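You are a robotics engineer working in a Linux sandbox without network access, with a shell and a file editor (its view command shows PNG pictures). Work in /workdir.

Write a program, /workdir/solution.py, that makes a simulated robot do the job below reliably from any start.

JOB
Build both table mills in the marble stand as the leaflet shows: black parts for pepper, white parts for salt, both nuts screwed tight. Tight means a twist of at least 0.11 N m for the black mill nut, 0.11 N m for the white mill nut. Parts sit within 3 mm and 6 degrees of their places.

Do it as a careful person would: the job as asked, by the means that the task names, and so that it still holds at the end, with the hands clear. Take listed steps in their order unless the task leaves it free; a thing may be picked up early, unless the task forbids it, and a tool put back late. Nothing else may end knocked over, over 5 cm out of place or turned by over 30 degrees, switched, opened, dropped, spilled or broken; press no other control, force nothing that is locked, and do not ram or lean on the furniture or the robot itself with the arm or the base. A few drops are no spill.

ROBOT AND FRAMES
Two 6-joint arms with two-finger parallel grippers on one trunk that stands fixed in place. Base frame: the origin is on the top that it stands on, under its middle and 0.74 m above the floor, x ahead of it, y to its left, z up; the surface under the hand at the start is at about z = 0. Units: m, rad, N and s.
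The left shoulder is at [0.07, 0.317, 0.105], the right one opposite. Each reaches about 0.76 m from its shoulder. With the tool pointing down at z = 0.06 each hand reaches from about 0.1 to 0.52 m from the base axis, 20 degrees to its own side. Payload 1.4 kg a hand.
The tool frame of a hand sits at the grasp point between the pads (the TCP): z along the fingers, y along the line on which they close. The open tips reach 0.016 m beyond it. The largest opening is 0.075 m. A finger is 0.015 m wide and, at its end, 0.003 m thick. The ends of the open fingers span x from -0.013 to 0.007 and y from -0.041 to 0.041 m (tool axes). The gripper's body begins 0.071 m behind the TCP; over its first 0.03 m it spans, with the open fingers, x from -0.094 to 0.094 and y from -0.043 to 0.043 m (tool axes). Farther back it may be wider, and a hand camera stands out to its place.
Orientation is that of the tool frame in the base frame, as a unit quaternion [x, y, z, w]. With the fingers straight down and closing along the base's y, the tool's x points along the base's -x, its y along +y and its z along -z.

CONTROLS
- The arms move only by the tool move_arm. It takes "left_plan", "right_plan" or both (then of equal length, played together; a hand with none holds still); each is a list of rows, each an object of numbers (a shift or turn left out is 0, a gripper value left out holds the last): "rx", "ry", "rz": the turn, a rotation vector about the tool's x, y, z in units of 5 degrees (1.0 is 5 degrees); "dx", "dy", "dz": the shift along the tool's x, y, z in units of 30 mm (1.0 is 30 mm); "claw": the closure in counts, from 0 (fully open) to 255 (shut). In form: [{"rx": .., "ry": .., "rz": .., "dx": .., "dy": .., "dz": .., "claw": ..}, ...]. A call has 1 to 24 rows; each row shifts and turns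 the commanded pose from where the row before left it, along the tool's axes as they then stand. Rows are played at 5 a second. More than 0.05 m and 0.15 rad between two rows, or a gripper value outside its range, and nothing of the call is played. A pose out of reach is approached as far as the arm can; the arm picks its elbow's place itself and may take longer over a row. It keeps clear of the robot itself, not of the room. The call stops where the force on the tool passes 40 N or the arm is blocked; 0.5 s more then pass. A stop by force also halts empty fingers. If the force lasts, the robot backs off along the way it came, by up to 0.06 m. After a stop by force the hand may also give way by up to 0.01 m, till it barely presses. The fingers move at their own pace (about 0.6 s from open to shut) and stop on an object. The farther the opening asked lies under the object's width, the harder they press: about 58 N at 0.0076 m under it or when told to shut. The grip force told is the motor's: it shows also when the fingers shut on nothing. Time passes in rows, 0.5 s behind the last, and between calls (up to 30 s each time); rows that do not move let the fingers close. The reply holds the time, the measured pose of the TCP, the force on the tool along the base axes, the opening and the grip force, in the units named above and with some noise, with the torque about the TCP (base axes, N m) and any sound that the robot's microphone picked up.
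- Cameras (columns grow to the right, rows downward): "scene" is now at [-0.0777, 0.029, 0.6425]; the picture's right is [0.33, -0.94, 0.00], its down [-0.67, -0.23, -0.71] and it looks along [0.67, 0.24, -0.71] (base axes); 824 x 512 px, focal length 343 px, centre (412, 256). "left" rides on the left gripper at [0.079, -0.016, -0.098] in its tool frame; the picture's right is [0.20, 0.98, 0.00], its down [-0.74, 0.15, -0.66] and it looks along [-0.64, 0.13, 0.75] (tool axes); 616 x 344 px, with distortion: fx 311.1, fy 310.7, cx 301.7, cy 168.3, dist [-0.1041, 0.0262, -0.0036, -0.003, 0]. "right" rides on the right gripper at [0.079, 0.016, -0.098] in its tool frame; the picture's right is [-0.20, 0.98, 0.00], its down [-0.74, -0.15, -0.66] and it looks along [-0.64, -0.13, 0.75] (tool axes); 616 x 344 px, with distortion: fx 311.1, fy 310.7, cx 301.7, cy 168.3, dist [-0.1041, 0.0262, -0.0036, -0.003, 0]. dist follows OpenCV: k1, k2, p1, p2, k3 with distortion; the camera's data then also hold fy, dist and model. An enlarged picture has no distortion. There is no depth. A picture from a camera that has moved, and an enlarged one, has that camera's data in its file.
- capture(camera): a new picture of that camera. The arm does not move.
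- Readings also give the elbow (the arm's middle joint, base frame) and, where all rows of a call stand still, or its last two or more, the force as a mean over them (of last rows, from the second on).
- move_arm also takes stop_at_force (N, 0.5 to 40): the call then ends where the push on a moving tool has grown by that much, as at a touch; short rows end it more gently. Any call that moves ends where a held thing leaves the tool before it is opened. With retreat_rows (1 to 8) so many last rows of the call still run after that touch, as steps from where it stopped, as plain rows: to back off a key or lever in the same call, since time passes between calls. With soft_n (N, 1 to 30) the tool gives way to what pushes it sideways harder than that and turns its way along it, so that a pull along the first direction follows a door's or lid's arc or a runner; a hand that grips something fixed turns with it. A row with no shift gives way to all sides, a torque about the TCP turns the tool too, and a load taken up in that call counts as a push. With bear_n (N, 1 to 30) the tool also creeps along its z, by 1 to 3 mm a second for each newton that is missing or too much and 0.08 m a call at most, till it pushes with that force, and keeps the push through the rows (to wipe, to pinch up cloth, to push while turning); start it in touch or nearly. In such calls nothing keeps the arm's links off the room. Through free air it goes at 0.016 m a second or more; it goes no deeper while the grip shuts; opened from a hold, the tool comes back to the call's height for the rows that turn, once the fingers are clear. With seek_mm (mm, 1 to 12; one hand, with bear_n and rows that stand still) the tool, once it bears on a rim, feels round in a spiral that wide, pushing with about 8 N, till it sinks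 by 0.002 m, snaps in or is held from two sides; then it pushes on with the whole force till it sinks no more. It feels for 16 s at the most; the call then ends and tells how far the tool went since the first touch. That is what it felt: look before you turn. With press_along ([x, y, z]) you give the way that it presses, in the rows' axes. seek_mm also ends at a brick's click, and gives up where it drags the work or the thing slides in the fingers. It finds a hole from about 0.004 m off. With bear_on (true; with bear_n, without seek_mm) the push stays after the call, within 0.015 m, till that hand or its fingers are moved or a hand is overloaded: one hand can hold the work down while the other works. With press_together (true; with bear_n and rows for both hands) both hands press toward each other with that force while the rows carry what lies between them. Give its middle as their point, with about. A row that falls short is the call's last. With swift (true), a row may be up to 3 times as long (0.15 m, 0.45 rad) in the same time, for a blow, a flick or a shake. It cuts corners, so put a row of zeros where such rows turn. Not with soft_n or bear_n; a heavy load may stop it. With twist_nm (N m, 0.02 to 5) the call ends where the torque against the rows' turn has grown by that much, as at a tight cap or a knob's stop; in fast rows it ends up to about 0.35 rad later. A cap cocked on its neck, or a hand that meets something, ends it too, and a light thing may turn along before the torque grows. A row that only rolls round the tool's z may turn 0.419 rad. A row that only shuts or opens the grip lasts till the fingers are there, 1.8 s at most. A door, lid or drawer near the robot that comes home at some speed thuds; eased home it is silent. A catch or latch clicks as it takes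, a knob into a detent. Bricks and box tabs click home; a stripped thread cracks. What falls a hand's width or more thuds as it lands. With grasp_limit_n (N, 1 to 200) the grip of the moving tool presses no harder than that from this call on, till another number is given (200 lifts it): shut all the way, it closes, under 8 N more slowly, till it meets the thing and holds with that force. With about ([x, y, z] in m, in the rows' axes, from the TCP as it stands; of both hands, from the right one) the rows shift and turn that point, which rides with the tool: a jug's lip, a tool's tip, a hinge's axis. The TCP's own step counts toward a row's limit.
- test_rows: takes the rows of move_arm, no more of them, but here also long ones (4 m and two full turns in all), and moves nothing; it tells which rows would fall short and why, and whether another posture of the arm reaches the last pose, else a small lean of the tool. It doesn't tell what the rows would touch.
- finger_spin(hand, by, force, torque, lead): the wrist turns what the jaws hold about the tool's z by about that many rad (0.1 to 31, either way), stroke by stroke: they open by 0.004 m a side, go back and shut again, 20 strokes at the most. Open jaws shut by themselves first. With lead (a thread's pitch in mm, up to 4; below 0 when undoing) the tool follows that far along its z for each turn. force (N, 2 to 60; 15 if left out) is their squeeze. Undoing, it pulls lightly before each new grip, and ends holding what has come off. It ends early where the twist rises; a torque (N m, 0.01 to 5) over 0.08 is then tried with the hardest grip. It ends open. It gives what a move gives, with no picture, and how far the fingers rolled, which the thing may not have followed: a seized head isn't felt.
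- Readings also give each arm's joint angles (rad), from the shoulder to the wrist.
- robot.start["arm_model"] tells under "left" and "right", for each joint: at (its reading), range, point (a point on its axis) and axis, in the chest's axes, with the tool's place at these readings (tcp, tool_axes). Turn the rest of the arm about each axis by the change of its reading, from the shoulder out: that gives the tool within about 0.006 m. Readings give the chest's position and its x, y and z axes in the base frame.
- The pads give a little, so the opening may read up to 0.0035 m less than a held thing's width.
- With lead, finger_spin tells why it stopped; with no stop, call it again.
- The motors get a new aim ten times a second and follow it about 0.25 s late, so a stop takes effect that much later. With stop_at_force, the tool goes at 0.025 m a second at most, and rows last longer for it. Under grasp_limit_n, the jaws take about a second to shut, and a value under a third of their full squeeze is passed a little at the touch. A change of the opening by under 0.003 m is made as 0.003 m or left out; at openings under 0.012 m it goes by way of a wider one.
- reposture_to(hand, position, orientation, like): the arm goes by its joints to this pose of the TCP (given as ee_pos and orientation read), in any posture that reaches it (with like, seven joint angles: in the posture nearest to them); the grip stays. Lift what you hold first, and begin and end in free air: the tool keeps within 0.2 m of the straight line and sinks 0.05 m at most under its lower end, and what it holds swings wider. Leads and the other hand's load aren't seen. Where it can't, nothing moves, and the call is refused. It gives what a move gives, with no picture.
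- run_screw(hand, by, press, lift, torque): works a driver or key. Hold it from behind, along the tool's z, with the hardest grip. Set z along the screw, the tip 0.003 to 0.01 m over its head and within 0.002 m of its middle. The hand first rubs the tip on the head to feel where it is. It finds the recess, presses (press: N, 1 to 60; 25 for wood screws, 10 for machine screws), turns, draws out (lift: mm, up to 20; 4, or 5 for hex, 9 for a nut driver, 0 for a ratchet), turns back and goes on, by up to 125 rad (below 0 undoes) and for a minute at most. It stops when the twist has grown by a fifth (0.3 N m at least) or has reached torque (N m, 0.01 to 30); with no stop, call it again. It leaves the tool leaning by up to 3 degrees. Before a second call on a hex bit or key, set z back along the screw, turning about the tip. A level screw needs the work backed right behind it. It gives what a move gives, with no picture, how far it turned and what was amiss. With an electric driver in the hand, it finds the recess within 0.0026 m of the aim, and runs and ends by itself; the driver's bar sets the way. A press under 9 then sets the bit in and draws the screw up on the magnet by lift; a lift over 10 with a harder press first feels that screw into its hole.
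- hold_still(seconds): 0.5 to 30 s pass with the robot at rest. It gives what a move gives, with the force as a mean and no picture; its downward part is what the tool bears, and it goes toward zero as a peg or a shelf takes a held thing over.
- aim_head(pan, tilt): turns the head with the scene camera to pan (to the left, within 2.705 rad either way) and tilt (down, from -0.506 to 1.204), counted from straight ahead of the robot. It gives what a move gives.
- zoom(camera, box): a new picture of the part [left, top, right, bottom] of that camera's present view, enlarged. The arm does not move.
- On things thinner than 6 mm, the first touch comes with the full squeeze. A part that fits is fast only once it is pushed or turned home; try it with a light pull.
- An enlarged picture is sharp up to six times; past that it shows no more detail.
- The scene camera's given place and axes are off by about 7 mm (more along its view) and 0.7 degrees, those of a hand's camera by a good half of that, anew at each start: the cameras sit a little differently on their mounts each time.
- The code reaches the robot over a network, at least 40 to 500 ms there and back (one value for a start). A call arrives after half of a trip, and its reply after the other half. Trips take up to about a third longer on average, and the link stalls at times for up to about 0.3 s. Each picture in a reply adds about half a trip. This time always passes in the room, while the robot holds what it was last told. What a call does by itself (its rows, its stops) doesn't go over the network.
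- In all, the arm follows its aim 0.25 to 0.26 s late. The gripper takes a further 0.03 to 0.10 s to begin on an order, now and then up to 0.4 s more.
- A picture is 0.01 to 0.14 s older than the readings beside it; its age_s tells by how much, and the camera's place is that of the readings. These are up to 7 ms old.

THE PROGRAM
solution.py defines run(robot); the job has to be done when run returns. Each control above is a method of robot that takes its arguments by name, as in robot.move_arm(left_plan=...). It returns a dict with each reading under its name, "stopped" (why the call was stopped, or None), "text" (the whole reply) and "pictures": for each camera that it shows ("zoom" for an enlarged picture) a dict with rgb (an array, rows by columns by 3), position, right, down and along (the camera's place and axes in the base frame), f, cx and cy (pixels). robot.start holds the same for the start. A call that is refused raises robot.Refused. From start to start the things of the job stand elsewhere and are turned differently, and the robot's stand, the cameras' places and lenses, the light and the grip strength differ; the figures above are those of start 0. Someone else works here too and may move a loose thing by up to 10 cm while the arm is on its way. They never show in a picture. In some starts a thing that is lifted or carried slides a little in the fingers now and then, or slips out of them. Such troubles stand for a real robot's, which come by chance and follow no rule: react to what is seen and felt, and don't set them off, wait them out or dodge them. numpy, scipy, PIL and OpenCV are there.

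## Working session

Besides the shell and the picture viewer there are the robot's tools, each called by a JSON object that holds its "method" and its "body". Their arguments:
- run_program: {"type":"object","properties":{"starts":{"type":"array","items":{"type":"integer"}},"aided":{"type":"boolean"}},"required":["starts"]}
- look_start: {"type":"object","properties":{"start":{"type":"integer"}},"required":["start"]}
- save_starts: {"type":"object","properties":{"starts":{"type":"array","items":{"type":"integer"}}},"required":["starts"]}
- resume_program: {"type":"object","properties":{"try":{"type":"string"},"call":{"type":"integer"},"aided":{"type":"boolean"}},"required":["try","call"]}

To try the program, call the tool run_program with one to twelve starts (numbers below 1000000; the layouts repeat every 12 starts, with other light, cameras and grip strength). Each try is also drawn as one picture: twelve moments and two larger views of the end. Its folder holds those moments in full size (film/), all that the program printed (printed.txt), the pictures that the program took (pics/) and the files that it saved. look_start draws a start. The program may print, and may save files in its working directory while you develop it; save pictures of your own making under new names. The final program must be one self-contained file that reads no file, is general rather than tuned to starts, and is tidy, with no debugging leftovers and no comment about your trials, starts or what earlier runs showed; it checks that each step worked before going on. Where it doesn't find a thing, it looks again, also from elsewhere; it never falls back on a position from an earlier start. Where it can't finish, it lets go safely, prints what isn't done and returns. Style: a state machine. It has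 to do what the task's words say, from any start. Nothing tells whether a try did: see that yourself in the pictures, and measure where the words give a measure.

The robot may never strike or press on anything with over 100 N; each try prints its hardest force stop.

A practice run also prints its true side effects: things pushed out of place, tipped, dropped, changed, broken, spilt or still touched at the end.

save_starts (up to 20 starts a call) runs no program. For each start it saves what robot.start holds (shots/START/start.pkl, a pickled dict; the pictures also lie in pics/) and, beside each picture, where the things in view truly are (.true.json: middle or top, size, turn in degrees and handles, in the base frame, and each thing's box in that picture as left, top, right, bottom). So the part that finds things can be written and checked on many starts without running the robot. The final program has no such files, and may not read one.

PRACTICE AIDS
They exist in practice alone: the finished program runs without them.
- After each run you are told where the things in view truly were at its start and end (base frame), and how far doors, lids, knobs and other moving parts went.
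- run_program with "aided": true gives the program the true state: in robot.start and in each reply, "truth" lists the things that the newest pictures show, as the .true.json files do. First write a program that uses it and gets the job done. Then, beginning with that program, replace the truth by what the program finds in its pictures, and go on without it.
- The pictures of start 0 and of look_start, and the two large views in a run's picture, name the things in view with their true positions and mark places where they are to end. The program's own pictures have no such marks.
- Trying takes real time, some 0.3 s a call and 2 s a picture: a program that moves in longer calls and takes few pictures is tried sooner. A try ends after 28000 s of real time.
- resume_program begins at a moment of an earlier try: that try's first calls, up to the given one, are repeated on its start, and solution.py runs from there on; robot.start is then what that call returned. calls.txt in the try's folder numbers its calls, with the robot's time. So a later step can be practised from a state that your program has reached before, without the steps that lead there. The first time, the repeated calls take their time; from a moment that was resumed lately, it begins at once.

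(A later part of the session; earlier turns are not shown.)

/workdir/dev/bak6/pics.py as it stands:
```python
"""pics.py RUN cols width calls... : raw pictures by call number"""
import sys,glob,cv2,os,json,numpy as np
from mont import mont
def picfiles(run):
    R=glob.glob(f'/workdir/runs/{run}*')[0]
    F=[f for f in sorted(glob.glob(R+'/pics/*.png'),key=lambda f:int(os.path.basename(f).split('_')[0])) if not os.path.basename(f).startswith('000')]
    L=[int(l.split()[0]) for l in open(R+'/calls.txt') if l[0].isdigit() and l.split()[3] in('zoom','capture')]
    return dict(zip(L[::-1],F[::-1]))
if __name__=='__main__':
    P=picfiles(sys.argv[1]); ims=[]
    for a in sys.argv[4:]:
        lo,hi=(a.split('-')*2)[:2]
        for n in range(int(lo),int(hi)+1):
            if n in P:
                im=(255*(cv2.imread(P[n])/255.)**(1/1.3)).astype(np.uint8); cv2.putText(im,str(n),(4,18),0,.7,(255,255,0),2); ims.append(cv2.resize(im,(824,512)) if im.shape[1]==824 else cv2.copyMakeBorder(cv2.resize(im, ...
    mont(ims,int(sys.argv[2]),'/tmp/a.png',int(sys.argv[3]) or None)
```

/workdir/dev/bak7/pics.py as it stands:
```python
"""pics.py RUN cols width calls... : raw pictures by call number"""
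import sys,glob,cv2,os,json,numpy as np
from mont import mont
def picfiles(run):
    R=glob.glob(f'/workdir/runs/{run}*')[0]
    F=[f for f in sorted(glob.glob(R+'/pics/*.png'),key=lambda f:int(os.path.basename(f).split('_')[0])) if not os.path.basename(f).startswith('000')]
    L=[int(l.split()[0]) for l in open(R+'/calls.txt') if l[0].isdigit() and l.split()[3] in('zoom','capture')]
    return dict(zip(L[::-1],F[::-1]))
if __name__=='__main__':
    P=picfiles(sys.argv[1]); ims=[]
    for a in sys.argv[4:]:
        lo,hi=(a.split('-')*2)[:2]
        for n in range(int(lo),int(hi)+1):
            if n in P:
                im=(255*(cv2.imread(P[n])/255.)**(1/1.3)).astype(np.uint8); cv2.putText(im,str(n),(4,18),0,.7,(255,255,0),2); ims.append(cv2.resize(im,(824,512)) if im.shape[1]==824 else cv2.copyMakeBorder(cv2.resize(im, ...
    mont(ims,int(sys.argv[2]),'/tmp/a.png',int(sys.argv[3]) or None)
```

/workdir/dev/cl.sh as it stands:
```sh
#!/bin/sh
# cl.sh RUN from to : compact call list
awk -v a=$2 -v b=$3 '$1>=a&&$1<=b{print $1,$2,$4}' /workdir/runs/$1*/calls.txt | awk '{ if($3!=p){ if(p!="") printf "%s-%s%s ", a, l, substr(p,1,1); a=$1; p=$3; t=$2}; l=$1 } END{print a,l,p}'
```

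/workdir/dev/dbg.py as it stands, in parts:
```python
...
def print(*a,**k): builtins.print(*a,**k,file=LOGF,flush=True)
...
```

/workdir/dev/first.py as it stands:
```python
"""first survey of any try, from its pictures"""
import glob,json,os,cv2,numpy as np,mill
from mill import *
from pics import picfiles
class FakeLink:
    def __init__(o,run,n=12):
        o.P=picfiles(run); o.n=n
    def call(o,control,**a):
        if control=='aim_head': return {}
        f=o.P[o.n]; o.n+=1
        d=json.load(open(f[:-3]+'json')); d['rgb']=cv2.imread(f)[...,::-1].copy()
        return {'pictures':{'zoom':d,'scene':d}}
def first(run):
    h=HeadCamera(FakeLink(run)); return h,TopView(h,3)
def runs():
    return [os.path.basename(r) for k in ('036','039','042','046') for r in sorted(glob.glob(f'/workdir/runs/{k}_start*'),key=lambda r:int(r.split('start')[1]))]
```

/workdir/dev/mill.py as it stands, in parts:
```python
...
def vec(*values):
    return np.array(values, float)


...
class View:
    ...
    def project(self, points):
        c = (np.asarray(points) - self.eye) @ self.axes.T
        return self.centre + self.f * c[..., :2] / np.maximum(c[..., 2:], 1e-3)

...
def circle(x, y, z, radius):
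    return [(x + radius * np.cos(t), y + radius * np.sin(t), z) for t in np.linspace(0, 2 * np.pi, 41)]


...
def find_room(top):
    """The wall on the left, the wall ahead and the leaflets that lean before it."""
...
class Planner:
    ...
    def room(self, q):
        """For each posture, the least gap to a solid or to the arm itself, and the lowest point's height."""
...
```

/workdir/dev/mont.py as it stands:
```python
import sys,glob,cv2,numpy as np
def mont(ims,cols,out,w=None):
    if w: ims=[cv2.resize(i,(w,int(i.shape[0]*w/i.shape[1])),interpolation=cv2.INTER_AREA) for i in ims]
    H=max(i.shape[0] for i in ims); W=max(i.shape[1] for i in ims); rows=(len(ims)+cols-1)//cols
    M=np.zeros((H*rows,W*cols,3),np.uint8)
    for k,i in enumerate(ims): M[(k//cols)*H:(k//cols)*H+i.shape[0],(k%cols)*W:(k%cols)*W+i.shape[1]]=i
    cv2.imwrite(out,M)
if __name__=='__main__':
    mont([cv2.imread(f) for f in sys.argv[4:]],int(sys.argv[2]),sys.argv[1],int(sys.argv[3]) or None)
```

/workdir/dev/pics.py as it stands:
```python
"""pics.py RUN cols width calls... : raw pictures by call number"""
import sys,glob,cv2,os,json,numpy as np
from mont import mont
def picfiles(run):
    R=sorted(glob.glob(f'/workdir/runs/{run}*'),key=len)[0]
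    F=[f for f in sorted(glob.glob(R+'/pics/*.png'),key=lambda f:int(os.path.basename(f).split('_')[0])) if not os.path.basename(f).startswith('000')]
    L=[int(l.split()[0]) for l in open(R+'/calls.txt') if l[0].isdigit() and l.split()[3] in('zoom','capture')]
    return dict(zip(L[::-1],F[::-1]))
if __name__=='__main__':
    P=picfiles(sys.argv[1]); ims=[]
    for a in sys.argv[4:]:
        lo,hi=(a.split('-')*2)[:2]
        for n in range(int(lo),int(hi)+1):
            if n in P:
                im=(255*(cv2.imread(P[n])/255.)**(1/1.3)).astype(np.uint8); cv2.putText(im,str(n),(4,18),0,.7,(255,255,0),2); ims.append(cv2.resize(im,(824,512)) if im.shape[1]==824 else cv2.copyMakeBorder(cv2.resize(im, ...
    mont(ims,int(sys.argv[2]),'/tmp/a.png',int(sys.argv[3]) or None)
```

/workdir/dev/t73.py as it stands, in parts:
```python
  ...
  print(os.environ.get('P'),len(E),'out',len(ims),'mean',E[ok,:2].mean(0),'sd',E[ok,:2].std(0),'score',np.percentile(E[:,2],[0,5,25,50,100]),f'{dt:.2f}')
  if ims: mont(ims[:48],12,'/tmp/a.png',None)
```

```bash
cd /workdir/dev; cat > t77.py <<'E'
"""wall feet of all runs"""
import numpy as np,mill,sys,glob,cv2,os
from mill import *
from first import first
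from mont import mont
np.set_printoptions(precision=3,suppress=True,linewidth=170)
ims=[]
for r in sorted(glob.glob('/workdir/runs/049_start*'))+sorted(glob.glob('/workdir/runs/046_start*'))[:3]:
    r=os.path.basename(r); h,top=first(r); room=find_room(top)
    L=room[0][0].lines
    print(r,'wall',round(room[0][0].corners[:,1].min(),3),L and L[0][0] if isinstance(L,list) else L)
    im=(255*(top.rgb[:,:,::-1]/255.)**(1/1.6)).astype(np.uint8).copy()
    y=room[0][0].corners[:,1].min()
    for x in np.arange(.0,.7,.02): 
        u=top.project(vec(x,y,0)); cv2.circle(im,(int(u[0]),int(u[1])),1,(0,255,0),-1)
    im=im[100:900,100:400]; cv2.putText(im,r[-3:],(4,20),0,.7,(255,255,0),2); ims.append(im)
cv2.imwrite('/tmp/a.png',np.vstack([np.hstack(ims[:6]),np.hstack(ims[6:])]))
E
python t77.py; sed -n '/^class Block/,/^class /p' p2_vision.py
```

```text
049_start117 wall 0.58 [[0.15  0.58  0.   ]
 [0.598 0.58  0.   ]]
049_start118 wall 0.63 [[0.15  0.63  0.   ]
 [0.598 0.634 0.   ]]
049_start119 wall 0.628 [[0.15  0.628 0.   ]
 [0.598 0.628 0.   ]]
049_start120 wall 0.63 [[0.15  0.63  0.   ]
 [0.598 0.634 0.   ]]
049_start121 wall 0.68 [[0.15  0.68  0.   ]
 [0.598 0.684 0.   ]]
049_start122 wall 0.676 [[0.15  0.68  0.   ]
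 [0.598 0.676 0.   ]]
049_start123 wall 0.63 [[0.15  0.63  0.   ]
 [0.598 0.63  0.   ]]
049_start124 wall 0.528 [[0.15  0.528 0.   ]
 [0.598 0.528 0.   ]]
049_start125 wall 0.579 [[0.15  0.579 0.   ]
 [0.598 0.583 0.   ]]
046_start108 wall 0.629 [[0.15  0.629 0.   ]
 [0.598 0.633 0.   ]]
046_start109 wall 0.679 [[0.15  0.679 0.   ]
 [0.598 0.683 0.   ]]
046_start110 wall 0.679 [[0.15  0.679 0.   ]
 [0.598 0.683 0.   ]]
class Block:
    """A convex solid, given by its corners, with `lines` (corners, weight) that show as edges; all in mm."""

    def __init__(self, corners, lines=()):
        self.corners = np.array(corners, float) * MM
        self.hulls = self.corners[None]
        self.lines = [(np.array(line, float) * MM, weight) for line, weight in lines]
        self.planes = np.unique(ConvexHull(self.corners).equations.round(6), axis=0)
        self.radius, self.height = norm(self.corners[:, :2]).max(), self.corners[:, 2].max()

    @staticmethod
    def slab(length, width, height, lines=()):
        ring = [(x * length / 2, y * width / 2) for x, y in ((-1, -1), (1, -1), (1, 1), (-1, 1), (-1, -1))]
        top, foot = ([(x, y, z) for x, y in ring] for z in (height, 0))
        return Block(top + foot, [(top, 1.0), (foot, 0.3), *lines])

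    def gap(self, pose, points):
        """How far the points lie outside, at the least."""
        return (pose.local(points) @ self.planes[:, :3].T + self.planes[:, 3]).max(axis=-1)

    def hides(self, pose, points, eye):
        start = pose.local(points)
        outside = start @ self.planes[:, :3].T + self.planes[:, 3] + 0.2 * MM
        closing = (pose.local(eye) - start) @ self.planes[:, :3].T
        crossing = -outside / np.where(np.abs(closing) < 1e-12, 1e-12, closing)
        enters = np.where(closing < 0, crossing, 0.0).max(axis=1)
        leaves = np.where(closing >= 0, crossing, 1.0).min(axis=1)
        return enters < leaves

    def edges(self, pose, eye, spacing):
        lines = []
        for corners, weight in self.lines:
            for a, b in zip(corners, corners[1:]):
                count = max(1, int(norm(b - a) / spacing))
                t = (np.arange(count)[:, None] + 0.5) / count
                lines.append((a + (b - a) * t, unit(b - a) + 0 * t, weight))
        return visible_edges(self, pose, eye, lines)


class Balls:
```

View /tmp/a.png

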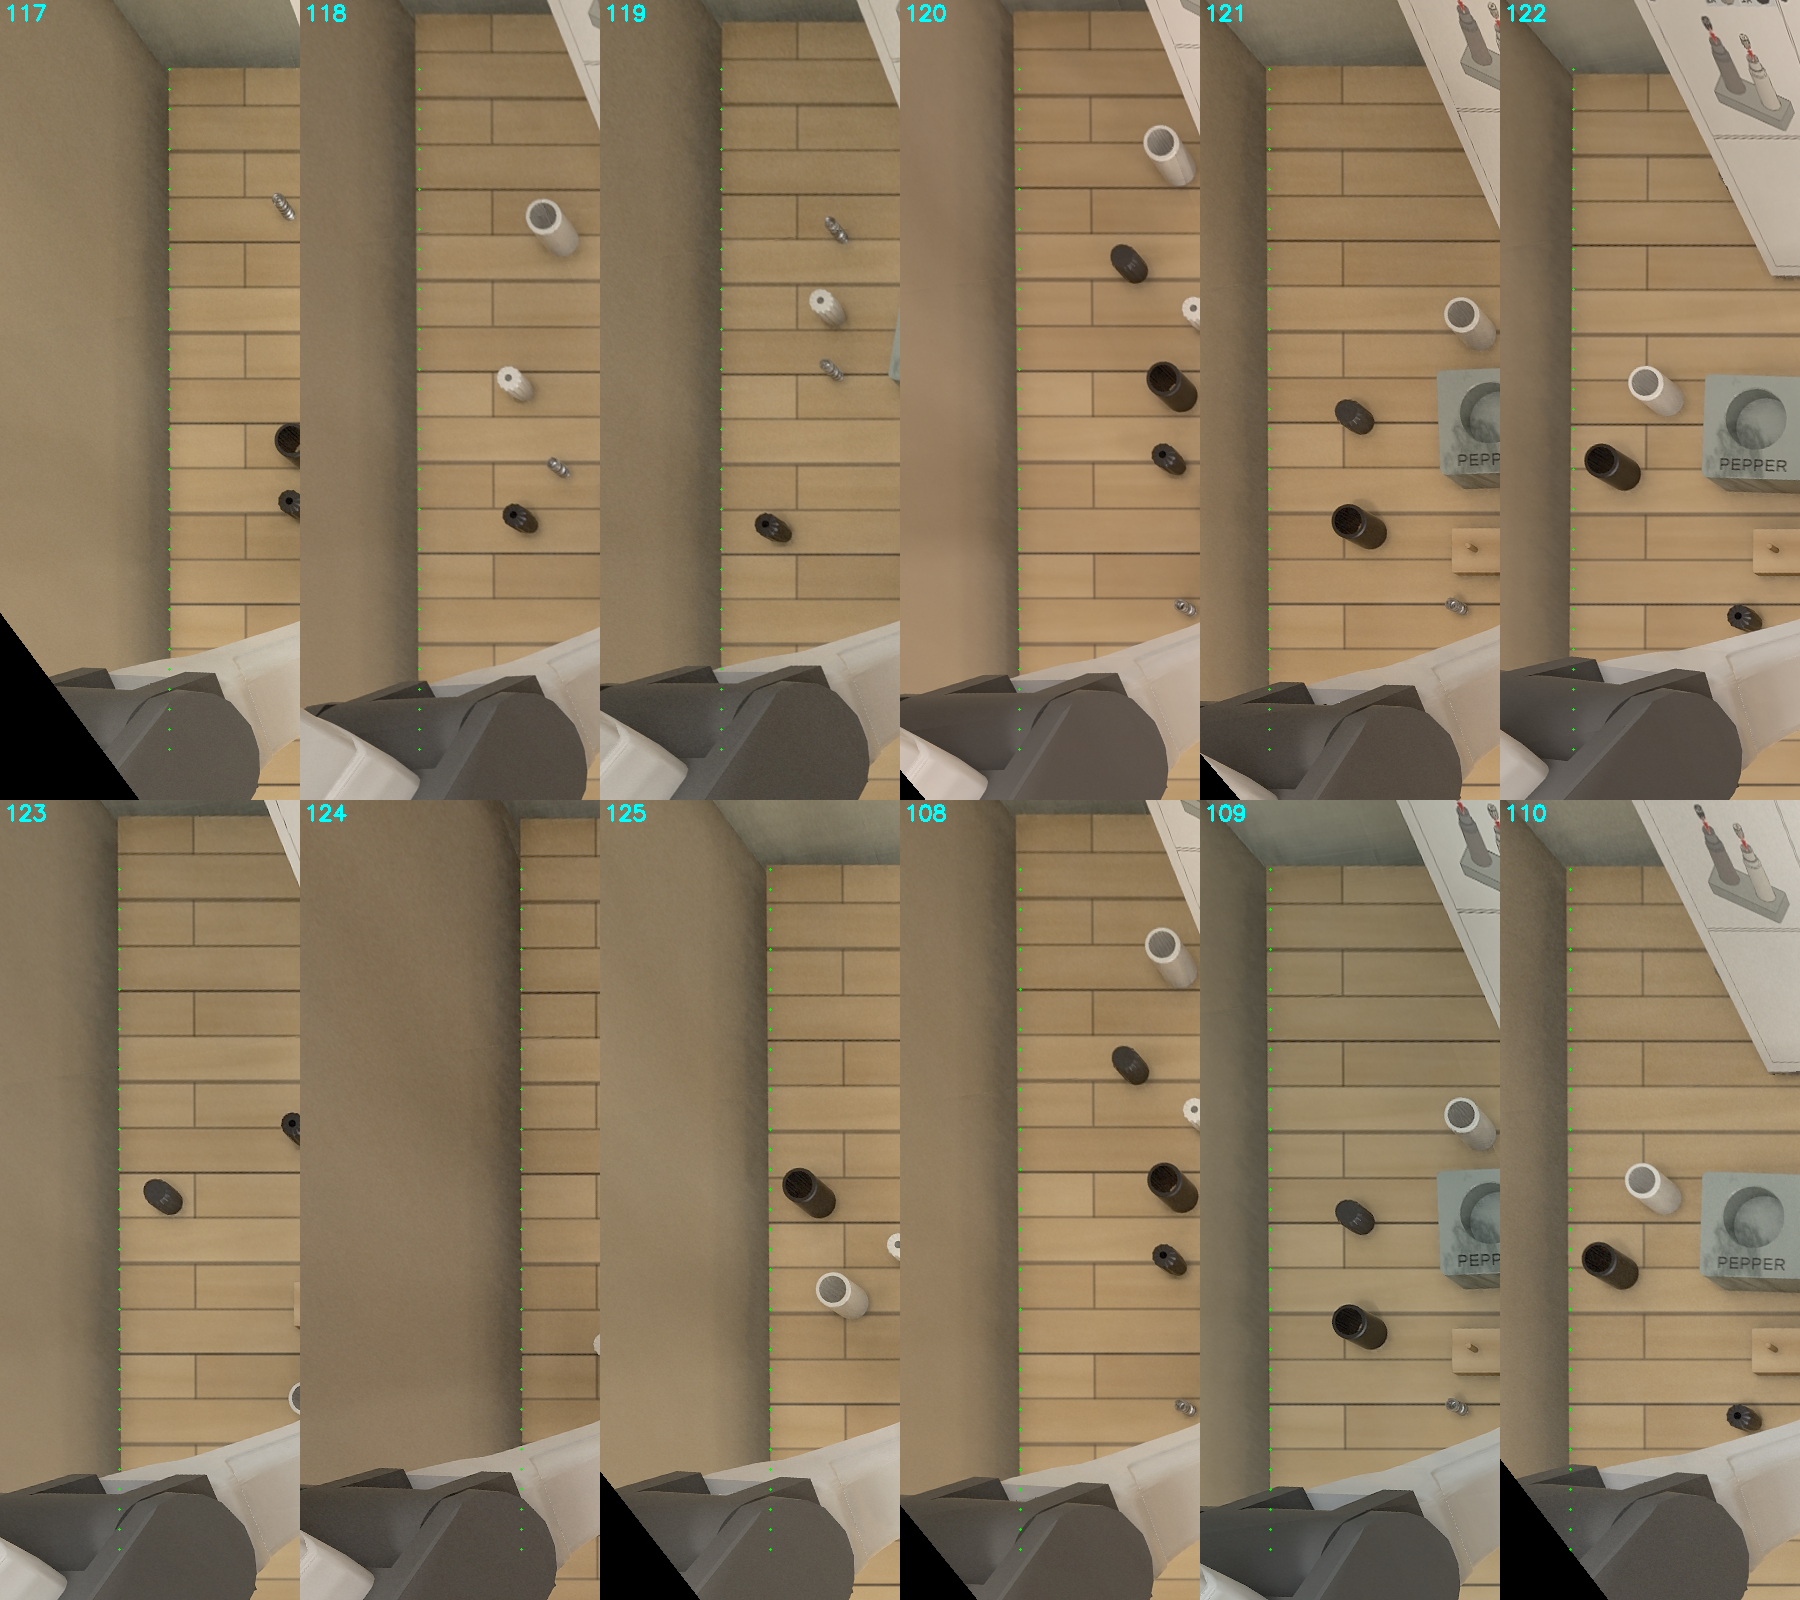

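```bash
cd /workdir/dev; cat p9_fit.py
```

```text
# ---------------------------------------------------------------------------------- fitting parts in

class Gauge:
    """Tells where a part is in its mill's frame. Each camera measures well across its line of sight."""

    def __init__(self, crew, mill, kind):
        self.crew, self.arm, self.mill, self.kind, self.part = crew, crew.left, mill, kind, SHAPES[kind]
        self.key = 0.044 if kind == "crown" else 0.0        # the height on the part that has to meet its mate
        self.cameras, self.vantages = [self.arm.camera], []
        self.seen, self.bias = {}, {}       # by camera: where it sees the mill, and how it misplaces the held part
        self.place, self.scores = None, []  # of the last reading
        self.frame = Pose(mill.well)        # the mill, in the left arm's readings
        self.upright = UP @ self.arm.pose.R         # in the tool's frame, as it was planned
        self.neighbours = [(other.shape, Pose(other.well - mill.well))
                           for other in crew.world.mills if other.parts and other is not mill]
        place = crew.world.stand.shifted(-mill.well)
        stand = Block(place.point(STAND.corners) / MM,
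                      [(place.point(line) / MM, weight) for line, weight in STAND.lines])
        if kind == "jar":
            self.base, self.span, self.marks = stand, (-0.02, 0.02), np.array(circle(0, 0, 0.01, 0.05))
        else:
            self.base = mill.shapes[STEPS.index(kind) - 1]
            self.span, self.marks = (0.02, 0.16), np.array(circle(0, 0, 0.07, 0.028) + circle(0, 0, 0.15, 0.02))
        self.scene = Group([(self.base, ORIGIN)] + self.neighbours + [(stand, ORIGIN)] * (kind != "jar"))

    def expected(self):
        return self.frame.inverse() * self.arm.pose * self.arm.grip

    def fingers(self, place):
        """The left fingers for a camera that sees the mill at `place`."""
        return [(shape, place * self.frame.inverse() * pose) for shape, pose in self.arm.fingers()]

    def screens(self, camera, place):
        """What may hide mill or part from this camera, which sees the mill at `place`."""
        neighbours = [(shape, place * pose) for shape, pose in self.neighbours]
        return neighbours + [self.arm.body(0.7)] * (camera is self.crew.head)

    def fit_mill(self, camera, part, close, guesses):
        """Fits the mill, in a picture that also holds the part, by guesses (pose, spread, tilt) till one does well."""
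        place, spread, _ = guesses[0]
        part = place * part
        marks = place.point(self.marks)
        if close:
            marks = [part.on_axis(-0.025), part.on_axis(0.028), place.on_axis(GATES[self.kind][0][0] - 0.02)]
        view = camera.look(np.vstack([marks, part.point(self.part.corners)]), 2 * np.max(spread))
        screens = self.screens(camera, place) + self.fingers(place) + [(self.part, part)]
        best = None
        for guess in guesses:
            if best is None or best.score < 0.75:
                fit = Fit(view, self.base, *guess, screens, self.span).run()
                best = fit if best is None or fit.score > best.score + 0.06 else best
        return best

    def first_sight(self, camera, part):
        """Guesses for the mill, from a picture of the whole stand. A camera errs most in where it points."""
        own = camera is self.arm.camera
        well = self.frame if own else Pose(self.mill.well)
        view = camera.look(well.point(self.scene.corners), 0.02)
        screens = self.fingers(well) + [(self.part, well * part)] + [self.arm.body(0.7)] * (not own)
        pose = rough_fit(view, self.scene, well, screens, np.mean(self.span)).pose
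        thought, seen = (place.on_axis(np.mean(self.span)) - view.eye for place in (well, pose))
        aimed = well.turned(turn_onto(thought, seen), view.eye)
        sight = aimed.p - view.eye
        guesses = [(aimed, lopsided(sight, 0.008, 0.003), lopsided(sight, 0.05, 0.03)), (pose, 0.003, 0.02)]
        return guesses[::-1] if own else guesses

    def find_mill(self, camera, part):
        """The fit of the mill for this camera; the part should be at this pose on it."""
        own = camera is self.arm.camera
        if camera not in self.seen:
            fit = self.fit_mill(camera, part, False, self.first_sight(camera, part))
            self.seen[camera] = fit.pose
        elif own:
            fit = self.fit_mill(camera, part, False, [(self.frame, 0.003, 0.015)])
        if not own:
            guesses = [(self.seen[camera], vec(0.002, 0.002, rise), 0.004) for rise in (0.0004, 0.0015)]
            fit = self.fit_mill(camera, part, self.kind != "jar", guesses)
        if fit.score < 0.45:
            del self.seen[camera]
            return None
        self.seen[camera] = fit.pose
        self.frame = fit.pose if own else self.frame
        return fit

    def find_hand(self, camera, base, spread):
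        """Where the mill would be, going by the left fingers in another camera's picture; None if they don't show."""
        tool = base.pose * self.frame.inverse() * self.arm.pose
        shape = finger_pair(1 if tool.local(base.view.eye)[1] > 0 else -1, self.arm.opening)
        screens = self.screens(camera, base.pose) + [(self.base, base.pose), (self.part, base.pose * self.expected())]
        fit = Fit(base.view, shape, tool, spread, 0.015, screens).run()
        self.hand = fit  #DBG
        return fit.pose * tool.inverse() * base.pose if fit.score > 0.5 else None

    def find_part(self, camera, base, guess, sights, held):
        """Fits the part in the mill's picture; near the line on which another camera saw it, if one did."""
        jar = self.kind == "jar"
        narrow, wide, tilt = (0.008, 0.014, 0.1) if jar else (0.003, 0.012, 0.04)
        for guess, eye, _ in list(sights.values())[:1]:
            line = base.pose.R @ (guess.p - eye)
            narrow, wide, tilt = lopsided(line, 0.003, 0.001), lopsided(line, 0.012, 0.002), 0.03
        hand = held and not jar and self.find_hand(camera, base, wide)
        place, mill = hand or base.pose, (self.base, base.pose)
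        screens = self.screens(camera, base.pose) + self.fingers(place) + [mill]
        if held and self.kind == "spring":
            fit = CoilFit(base.view, mill, place * guess, (narrow + wide) / 2, tilt, screens).run()
            return fit if fit.score > 0.33 else None
        searches = [(wide, 0.42 if jar else 0.52)] if held else []
        if hand or jar or not held or len(self.scores) > 1:
            searches.insert(0, (narrow, 0.36 if held and jar else 0.42))
        for spread, least in searches:
            fit = Fit(base.view, self.part, place * guess, spread, tilt, screens).run()
            if fit.score > least:
                return fit
        return None

    def read(self, resting=None):
        """The part's pose: of the held part, or of one that should be `resting` at this height."""
        arm, sights, held = self.arm, {}, resting is None
        expected = self.expected if held else lambda: Pose(UP * resting)
        for camera in self.cameras:
            own = camera is arm.camera
            if own and self.kind == "jar":
                if held:
                    arm.review_grip()
                continue
            base = self.find_mill(camera, expected())
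            if own and held:
                part = arm.review_grip([(self.base, self.frame)])
            else:
                part = base and self.find_part(camera, base, expected(), sights, held)
            if base and part:
                eye = base.pose.local(base.view.eye)
                sights[camera] = base.pose.inverse() * part.pose, eye, min(base.score, part.score)
            self.log(camera, base, base and part)  #DBG
        self.scores = [score for *_, score in sights.values()]
        if not sights:
            raise Gone(f"the {self.kind} is not seen at the {self.mill}")
        if held and len(sights) == 1:
            sights = {camera: (pose.shifted(-self.bias.get(camera, np.zeros(3))), *rest)
                      for camera, (pose, *rest) in sights.items()}
        play = 0.004 if held else 0.0005 if self.kind == "nut" else 0.0015
        pose = self.place = self.fuse(sights.values(), expected(), play)
        if held:
            if angle_between(pose.axis @ arm.pose.R, self.upright) > 0.3:
                raise Trouble(f"the {self.kind} has turned in the fingers")
            if len(sights) > 1:
                self.bias = {camera: seen.on_axis(self.key) - pose.on_axis(self.key)
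                             for camera, (seen, *_) in sights.items()}
            part = arm.pose * arm.grip
            self.frame = Pose.along(part.p, self.frame.R @ (expected().axis + UP - pose.axis))
            self.frame = self.frame.shifted(part.on_axis(self.key) - self.frame.point(pose.on_axis(self.key)))
        return pose

    def sees(self, resting, witnesses):
        """Whether this many cameras see the part about this height, one of them clearly."""
            self.read(resting)
        return len(self.scores) >= witnesses and max(self.scores) > 0.56

    def fuse(self, sights, prior, play):
        """Joins the cameras' poses, each weighed by what it can tell, with a prior that has `play` sideways."""
        weights = [np.diag(1 / vec(play, play, 0.006) ** 2)], [np.eye(3) / 0.06 ** 2]
        values = [prior.on_axis(self.key)], [prior.axis]
        for pose, eye, score in sights:
            distance, way = norm(pose.p - eye), unit(pose.on_axis(self.key) - eye)
            along, sideways = np.outer(way, way), np.outer(*[unit(np.cross(way, UP))] * 2)
            blur, depth_blur = 0.00015 + 0.0005 * distance, 0.015 * distance
            weights[0].append(score ** 2 * ((np.eye(3) - along) / blur ** 2 + along / depth_blur ** 2))
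            weights[1].append(score ** 2 * (sideways / 0.01 ** 2 + (np.eye(3) - sideways) / 0.04 ** 2))
            values[0].append(pose.on_axis(self.key))
            values[1].append(pose.axis)
        point, axis = (np.linalg.solve(sum(W), sum(w @ v for w, v in zip(W, V))) for W, V in zip(weights, values))
        return Pose.along(point - unit(axis) * self.key, unit(axis))

    @property
    def spot(self):
        """How far off the mill's axis the part was last seen."""
        return at_height(self.place.on_axis(self.key), 0)

    def tool_for(self, height, spot):
        """The tool's pose that brings the held part squarely to this height."""
        held = self.arm.pose * self.arm.grip
        turn, key = turn_onto(held.axis, self.frame.axis), held.on_axis(self.key)
        turn *= np.clip(1 - 0.012 / (norm(turn) + 1e-9), 0, 1)
        return self.arm.pose.turned(turn, key).shifted(spot + UP * (height + self.key) - self.frame.local(key))


class Aim:
    """Where a mill's axis lies in a gauge's readings, which are a little off; each try at a gate tells more."""

    SPOTS = np.stack(grid(*[np.linspace(-4, 4, 33) * MM] * 2, [0.0]), axis=1)

    def __init__(self):
        self.belief = (1 + (norm(self.SPOTS) / (1.6 * MM)) ** 2) ** -2.5

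    def chances(self, spots, play):
        """Of getting through from each of these spots, for each place that the axis may have."""
        return 0.5 + 0.5 * np.tanh((play - cdist(spots, self.SPOTS)) / (0.5 * MM))

    def best(self, play):
        return self.SPOTS[np.argmax(self.chances(self.SPOTS, play) @ self.belief)]

    def note(self, spot, play, passed):
        chance = self.chances(spot[None], play)[0]
        self.belief *= 0.15 + (chance if passed else 1 - chance)


class Fitter:
    """Fits the part in the left hand into its mill, and screws nuts down."""

    PUSH = 0.0055       # how far past a gate a part is told to go
    SAFE = 20           # N; the force that stops a part's moves over a mill
    SWING = 1.6         # of one stroke at a nut
    NUT_HOLD, NUT_OPENING = 0.007, 0.04

    def __init__(self, crew):
        self.crew, self.world, self.arm = crew, crew.world, crew.left

    def berth(self, mill, kind, grip):
        """A posture that holds a part, gripped like this, over its mill; None if there is none."""
        if grip.axis[2] > -0.7 or grip.axis[0] > 0.05 or abs(grip.local(TIPS)[2] - HOLDS[kind]) > 0.015:
            return None
        spins = TURNS + self.crew.chance.uniform(0, 0.17)
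        stations = [(HOVERS[kind], 0.0), (GATES[kind][0][0], 0.0), (RELEASES[kind] + 0.003, 0.0)]
        stations += [(SEATS[kind], -self.SWING * share) for share in (0.33, 0.67, 1.0)] * (kind == "nut")
        upright = Pose.along(np.zeros(3), grip.axis).R.T
        R = np.array([[rot(UP * (spin + swing)) @ upright for _, swing in stations] for spin in spins])
        p = mill.well + np.array([UP * height for height, _ in stations]) - R @ grip.p
        planner = self.crew.planner(self.arm, 2 * SHAPES[kind].radius + 0.02, without=(mill, STAND))
        q, slack, room = planner.judge(p, R)
        cost = planner.discomfort(slack, room) + 0.5 * np.abs(q[:, 0, 5] + q[:, -1, 5])
        if kind == "jar":
            cost += 1.5 * planner.hiding(q[:, 1], mill.well + circle(0, 0, 0.014, 0.04)[::4], self.crew.head.whole.eye)
        else:       # the left camera should look across the right one, which looks along y
            cost += 0.8 * unit(R[:, 0] @ self.arm.camera.sight * vec(1, 1, 0))[:, 1] ** 2
        order = [i for i in np.argsort(cost)[:8] if room[i] > 0]
        allowed = (i for i in order if self.arm.reaches(list(map(Pose, p[i], R[i]))))
        return q[next(allowed, order[0]), 0] if order else None

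    def approach(self, mill, kind, posture):
        """Brings the left hand over a mill and has that watched."""
        self.crew.travel(self.arm, posture)
        gauge = Gauge(self.crew, mill, kind)
        self.watch(gauge)
        return gauge

    def watch(self, gauge):
        """Brings the right camera to a new place that shows the mill from the side; if need be, the head helps."""
        crew, mill, jar = self.crew, gauge.mill, gauge.kind == "jar"
        heights = (0.1, 0.125, 0.148, 0.155 + gauge.part.height / 2)
        shaft = [(0.02 * (-1) ** i, 0, z) for i, z in enumerate(heights)]
        points = mill.well + (circle(0, 0, 0.014, 0.03)[:40:5] if jar else shaft)
        others = [other.well for other in self.world.mills if other.parts and other is not mill]
        screens = self.world.solids(without=(mill, STAND)) + [self.arm.body(0.5)]
        screens += [(drum(18, 160), Pose(well)) for well in others]
        partner = crew.head.whole.eye if jar else self.arm.pose.point(self.arm.camera.place)
        for leans in ((0.25, 0.4, 0.55), (0.6, 0.75, 0.9))[not jar:]:
            posture = crew.planner(crew.right, WIDEST).vantage(points, screens, others, leans, partner, gauge.vantages)
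            if posture is not None:
                break
        gauge.cameras, gauge.seen = [self.arm.camera], {}
        if jar or posture is None or gauge.vantages:
            gauge.cameras.append(crew.head)
        if posture is not None:
            gauge.cameras.insert(1, crew.right.camera)
            crew.right.open(WIDEST)
            crew.travel(crew.right, posture)
            gauge.vantages.append(crew.right.pose.point(crew.right.camera.place))

    def hover(self, mill, kind, height):
        """Opens the left hand; gives a posture over the mill from which it could grip the part at this height."""
        self.arm.open(2 * SHAPES[kind].radius + 0.02)
        for lean in (0.35, 0.45, 0.55, 0.65)[kind == "jar":]:
            posture = self.berth(mill, kind, tips_at(UP * height, pointing(0.0, lean)).inverse())
            if posture is not None:
                return posture
        raise Trouble(f"the left hand cannot get at the {kind} of the {mill}")

    def move_part(self, gauge, height, aim):
        """Moves the part to this height and toward the aim; a small miss only in part, as the joints stick and slip."""
        miss = gauge.spot - aim
        goal = gauge.tool_for(height, aim + 0.3 * miss * (norm(miss) < 0.0025))
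        self.arm.slide(goal, step=0.006, stop_at_force=self.SAFE)
        self.arm.check_load()
        gauge.read()

    def align(self, gauge, gate, aim, play):
        """Brings the part in line just over a gate, sinking a little with each correction."""
        tolerance = max(0.8 * play, 0.9 * MM)
        for clear in (0.011, 0.008, 0.006, 0.005, 0.004, 0.004, 0.004, None):
            miss, tilt, over = norm(gauge.spot - aim), angle_between(gauge.place.axis, UP), gauge.place.p[2] - gate
            if max(miss / tolerance, tilt / 0.035) < (1 if clear else 2.5) and 0.001 < over < 0.009:
                return
            if clear:
                self.move_part(gauge, gate + np.clip(over, 0.004, clear), aim)
        raise Trouble(f"the {gauge.kind} does not come in line with the {gauge.mill}")

    def peck(self, gauge, rise, shift, sink):
        """Lifts the part, shifts it and pushes it down; tells whether the force stopped that."""
        steps = [UP * rise * t for t in (0, 0.5, 1)] + [shift + UP * (rise - sink * t) for t in (0, 0, 0.4, 0.7, 1)]
        stopped = self.arm.play(self.arm.rows([self.arm.pose.shifted(step) for step in steps]), stop_at_force=self.SAFE)
        self.arm.check_load()
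        gauge.read()
        return stopped

    def pass_gate(self, gauge, gate, play, aim):
        """Tries the part at a gate with short pushes, each time where it most likely gets through."""
        for _ in range(4):
            self.align(gauge, gate, aim.best(play), play)
            if play > 3 * MM:
                return
            rise, sink = 0.0, gauge.place.p[2] - gate + self.PUSH
            for _ in range(4):
                stopped = self.peck(gauge, rise, 0.8 * (aim.best(play) - gauge.spot), sink)
                passed = gauge.place.p[2] < gate - 0.002
                aim.note(gauge.spot, play, passed)
                if passed:
                    return
                if stopped:
                    break
                rise = sink = self.PUSH + 0.004
            self.lift(gauge, 0.005 + self.PUSH * (not stopped))
        raise Trouble(f"the {gauge.kind} keeps catching on the {gauge.mill}")

    def lift(self, gauge, rise):
        self.arm.slide(self.arm.pose.shifted(UP * rise), step=0.004)
        gauge.read()

    def sight(self, gauge):
        """The first reading of the held part, by two cameras; for a jar, one will do in the end."""
        for attempt in range(5):
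            if attempt in (2, 4):
                self.watch(gauge)
            self.arm.check_load()
                gauge.read()
            if len(gauge.scores) > (gauge.kind != "jar" or attempt < 2):
                return gauge.place
        raise Trouble(f"no two cameras see the {gauge.kind} over the {gauge.mill}")

    def insert(self, gauge):
        """Takes the part through its gates and down to where it is let go; higher if it has slid up in the fingers."""
        kind, aim, height = gauge.kind, Aim(), self.sight(gauge).p[2]
        for gate, play in GATES[kind]:
            if gate < height + 0.003:
                self.pass_gate(gauge, gate, play, aim)
        slid = np.clip(HOLDS[kind] - self.arm.grip.local(TIPS)[2], 0, 0.005) * (kind in ("spring", "cone"))
        if gauge.place.p[2] > RELEASES[kind] + slid + 0.0015:
            goal = gauge.tool_for(RELEASES[kind] + slid - 0.001, (gauge.spot + aim.best(play)) / 2)
            self.arm.slide(goal, step=0.004, stop_at_force=12)

    def fit_in(self, gauge):
        arm, kind = self.arm, gauge.kind
        self.insert(gauge)
        if kind == "nut":
            self.start_thread(gauge)
        arm.let_go()
        gauge.mill.add(kind)
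        if kind != "nut":
            arm.slide(arm.pose.shifted(-arm.pose.axis * 0.05), step=0.008)

    def seated(self, gauge, witnesses):
        """Whether a part sits in its place, rather than at a gate. At least this many cameras have to see it."""
        low = SEATS[gauge.kind]
        high, places = RELEASES["nut"] if gauge.kind == "nut" else low, {}
        for attempt in range(3):
            if attempt:
                self.watch(gauge)
            for height in [high] + [gate for gate, _ in GATES[gauge.kind] if gate > high + 0.005]:
                if max(places, default=0.0) < 1.2 and gauge.sees(height, witnesses):
                    places[sum(gauge.scores) + 0.1 * (height == high)] = gauge.place
            if places:
                place = gauge.place = places[max(places)]
                in_line = norm(place.p[:2]) < 0.004 and angle_between(place.axis, UP) < 0.1
                return in_line and low - 0.007 < place.p[2] < high + 0.003
        raise Gone(f"the {gauge.kind} is not seen on the {gauge.mill}")

    def arc(self, frame, angle, step):
        """The poses that turn the hand about the mill's axis."""
        return [self.arm.pose.turned(frame.axis * turn, frame.p)
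                for turn in np.linspace(0, angle, int(abs(angle) / step) + 2)]

    def pressed_stroke(self, frame, press, twist):
        """Presses the held nut along the mill's axis and turns it; tells whether the twist stopped that at once."""
        arm, before = self.arm, self.arm.pose
        down = [float(v) for v in -frame.axis @ arm.pose.R]
        rows = arm.rows([arm.pose] * 5 + self.arc(frame, -self.SWING, 0.085))
        stopped = arm.play(rows, bear_n=press, press_along=down, twist_nm=twist)
        if not stopped:
            arm.slide(arm.pose.shifted(UP * press * 0.4 * MM))
        self.turned = norm(rotvec_of(arm.pose.R @ before.R.T))  #DBG
        return stopped and norm(rotvec_of(arm.pose.R @ before.R.T)) < 0.35

    def start_thread(self, gauge):
        """Turns the nut onto its thread, and tries it with a light pull."""
        self.pressed_stroke(gauge.frame, 5, 0.3)
        self.arm.check_load()
        self.arm.slide(self.arm.pose.shifted(UP * 0.004), step=0.002, stop_at_force=10)
        if gauge.read().p[2] > RELEASES["nut"] + 0.0015:
            raise Trouble(f"the nut did not take the thread of the {gauge.mill}")
        self.arm.slide(self.arm.pose.shifted(-UP * 0.003), step=0.002, stop_at_force=8)

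    def aim_at_nut(self, gauge, height, axes):
        """Sets the open fingers round the nut; tells how high the nut is."""
        for _ in range(5):
            height = gauge.read(resting=height).p[2]
            goal = tips_at(gauge.frame.on_axis(height + self.NUT_HOLD), axes)
            miss = norm(goal.p - self.arm.pose.p)
            if miss > 0.0015:
                self.arm.slide(goal, step=0.005, stop_at_force=12 if miss > 0.004 else None)
            if miss < 0.004 and norm(goal.p - self.arm.pose.p) < 0.002:
                return height
        raise Trouble(f"the fingers do not get round the nut of the {gauge.mill}")

    def screw(self, mill):
        """Runs the nut down with light strokes; then presses, so that the jar holds, and turns till the twist rises."""
        self.crew.travel(self.arm, self.hover(mill, "nut", self.NUT_HOLD))
        arm, gauge = self.arm, Gauge(self.crew, mill, "nut")
        arm.open(self.NUT_OPENING)
        heights = [gauge.read(resting=RELEASES["nut"] - 0.003).p[2]]
        axes = rot(turn_onto(UP, gauge.frame.axis)) @ arm.pose.R
        heights.append(self.aim_at_nut(gauge, heights[-1], axes))
        while heights[-1] > SEATS["nut"] + 0.0011 and (len(heights) < 8 or heights[-1] < heights[-7] - 0.0005):
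            arc = self.arc(gauge.frame, -self.SWING, 0.146)
            rows = [arm.claw_row(0.0), *arm.rows(arc), arm.claw_row(self.NUT_OPENING), *arm.rows(arc[::-1])]
            arm.play(rows, grasp_limit_n=GRIP_FORCE)
            self.report(heights[-1], False, False)  #DBG
            heights.append(self.aim_at_nut(gauge, heights[-1], axes))
        stops, nut = 0, Thing("nut", mill.colour, Pose(mill.well))
        for press in np.minimum(np.linspace(13, 25, 30), 19):
            arm.take(nut, gauge.frame * Pose(UP * heights[-1]), GRIP_FORCE + 10)
            stops = stops + 1 if self.pressed_stroke(gauge.frame, press, 0.33) else 0
            self.report(heights[-1], press, stops)  #DBG
            arm.open(self.NUT_OPENING)
            arm.load = None
            if stops == 2:
                if heights[-1] > SEATS["nut"] + 0.002:
                    raise Trouble(f"the nut of the {mill} jams above its seat")
                arm.slide(arm.pose.shifted(0.04 * UP - 0.02 * arm.pose.axis), step=0.01)
                mill.tight = True
                return
            back = rotvec_of(axes @ arm.pose.R.T) @ gauge.frame.axis
            lift = UP * max(0.0, heights[-1] + self.NUT_HOLD + 0.002 - gauge.frame.local(arm.pose.point(TIPS))[2])
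            arm.play(arm.rows([arm.pose] + [pose.shifted(lift) for pose in self.arc(gauge.frame, back, 0.146)]))
            heights.append(self.aim_at_nut(gauge, heights[-1], axes))
        raise Trouble(f"the nut of the {mill} does not get tight")
```

```bash
cd /workdir/dev; sh cl.sh 049_start125 760 1004; echo; sh cl.sh 049_start124 740 1000
```

```text
760-761m 762-762z 763-764m 765-765z 766-766m 767-767z 768-773m 774-774z 775-775m 776-776z 777-781m 782-782z 783-783m 784-784z 785-790m 791-791z 792-797m 798-798z 799-799m 800-800z 801-806m 807-819z 820-820t 821-822m 823-825z 826-826m 827-827z 828-833m 834-834z 835-839m 840-840z 841-846m 847-847z 848-848m 849-849t 850-850m 851-852z 853-853t 854-854m 855-855z 856-856m 857-857z 858-858m 859-859z 860-860m 861-861z 862-863m 864-864z 865-865t 866-867m 868-873z 874-874m 875-877z 878-878m 879-881z 882-882m 883-885z 886-888m 889-891z 892-893m 894-895z 896-896m 897-897t 898-899m 900-902z 903-903m 904-904z 905-906m 907-907z 908-909m 910-910z 911-911m 912-912z 913-914m 915-915z 916-916m 917-917z 918-918m 919-919z 920-921m 922-922z 923-923m 924-924z 925-926m 927-927z 928-928m 929-929z 930-930m 931-931z 932-933m 934-934z 935-935m 936-936z 937-938m 939-939z 940-940m 941-941z 942-942m 943-943z 944-945m 946-946z 947-947m 948-948z 949-950m 951-951z 952-952m 953-953z 954-958m 959-959z 960-960m 961-961z 962-967m 968-968z 969-974m 975-975z 976-981m 982-982z 983-983m 984-984z 985-988m 989-989z 990-994m 995-995z 996-1001m 1002 1004 zoom

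740-740z 741-741m 742-747z 748-749m 750-774z 775-775m 776-776z 777-781m 782-797z 798-798t 799-799m 800-801z 802-802t 803-803m 804-804z 805-805m 806-806z 807-807m 808-808z 809-810m 811-811z 812-812t 813-814m 815-820z 821-821m 822-824z 825-825m 826-828z 829-829m 830-832z 833-833m 834-836z 837-837m 838-840z 841-841m 842-844z 845-845m 846-848z 849-849m 850-852z 853-853m 854-856z 857-857m 858-860z 861-861m 862-864z 865-865m 866-868z 869-869m 870-872z 873-873m 874-876z 877-878m 879-880z 881-882m 883-883z 884-884t 885-885m 886-887z 888-888t 889-889m 890-890z 891-891m 892-892z 893-893m 894-894z 895-896m 897-897z 898-898t 899-900m 901-906z 907-907m 908-910z 911-911m 912-914z 915-915m 916-918z 919-919m 920-922z 923-923m 924-926z 927-927m 928-930z 931-931m 932-934z 935-936m 937-938z 939-940m 941-941z 942-942m 943-943t 944-944m 945-946z 947-947t 948-948m 949-949z 950-950m 951-951z 952-952m 953-953z 954-955m 956-956z 957-957t 958-959m 960-965z 966-966m 967-969z 970-970m 971-973z 974-974m 975-977z 978-980m 981-983z 984-985m 986-987z 988-988m 989-989t 990-991m 992-994z 995-995m 996-996z 997-997m 998-998z 999-999m 1000 1000 zoom
```

```bash
cd /workdir/dev; awk '$1>=765&&$1<=850{printf "%s %s %s | ",$1,$2,substr($4,1,1)}' ../runs/049_start125/calls.txt; echo; python pics.py 049_start125 4 480 774 776 782 784 791 798 800 823-825 827 834 840 847; ls ../runs/049_start125/pics | tail -3; cat ../runs/049_start125/pics/$(ls ../runs/049_start125/pics | grep json | tail -1)
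```

```text
765 988.8 z | 766 995.6 m | 767 995.9 z | 768 997.2 m | 769 999.0 m | 770 1004.6 m | 771 1005.5 m | 772 1006.9 m | 773 1010.0 m | 774 1010.3 z | 775 1011.5 m | 776 1011.9 z | 777 1014.2 m | 778 1019.8 m | 779 1020.8 m | 780 1021.9 m | 781 1025.1 m | 782 1025.3 z | 783 1026.6 m | 784 1026.9 z | 785 1028.1 m | 786 1030.0 m | 787 1035.6 m | 788 1036.5 m | 789 1037.5 m | 790 1040.7 m | 791 1040.9 z | 792 1042.1 m | 793 1044.0 m | 794 1049.6 m | 795 1050.5 m | 796 1051.7 m | 797 1054.9 m | 798 1055.1 z | 799 1056.5 m | 800 1056.8 z | 801 1058.0 m | 802 1060.0 m | 803 1065.8 m | 804 1067.0 m | 805 1069.1 m | 806 1072.7 m | 807 1073.0 z | 808 1073.3 z | 809 1073.8 z | 810 1074.2 z | 811 1074.6 z | 812 1075.0 z | 813 1075.4 z | 814 1075.8 z | 815 1076.2 z | 816 1077.6 z | 817 1078.2 z | 818 1079.3 z | 819 1079.8 z | 820 1080.4 t | 821 1083.8 m | 822 1085.0 m | 823 1085.2 z | 824 1087.4 z | 825 1088.0 z | 826 1090.6 m | 827 1090.9 z | 828 1092.3 m | 829 1094.2 m | 830 1100.6 m | 831 1101.6 m | 832 1102.7 m | 833 1105.9 m | 834 1106.2 z | 835 1107.4 m | 836 1109.5 m | 837 1111.9 m | 838 1113.1 m | 839 1114.3 m | 840 1114.5 z | 841 1115.7 m | 842 1117.6 m | 843 1120.0 m | 844 1121.2 m | 845 1123.2 m | 846 1126.6 m | 847 1126.9 z | 848 1128.8 m | 849 1129.1 t | 850 1133.9 m | 
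995_zoom.png
997_zoom.json
997_zoom.png
{"position": [0.1884, 0.1752, 0.2423], "right": [-0.3939, 0.9129, -0.1074], "down": [0.3936, 0.2731, 0.8778], "along": [0.8306, 0.3035, -0.4669], "f": 449.4, "cx": 309.8, "cy": 260.6, "age_s": 0.035}
```

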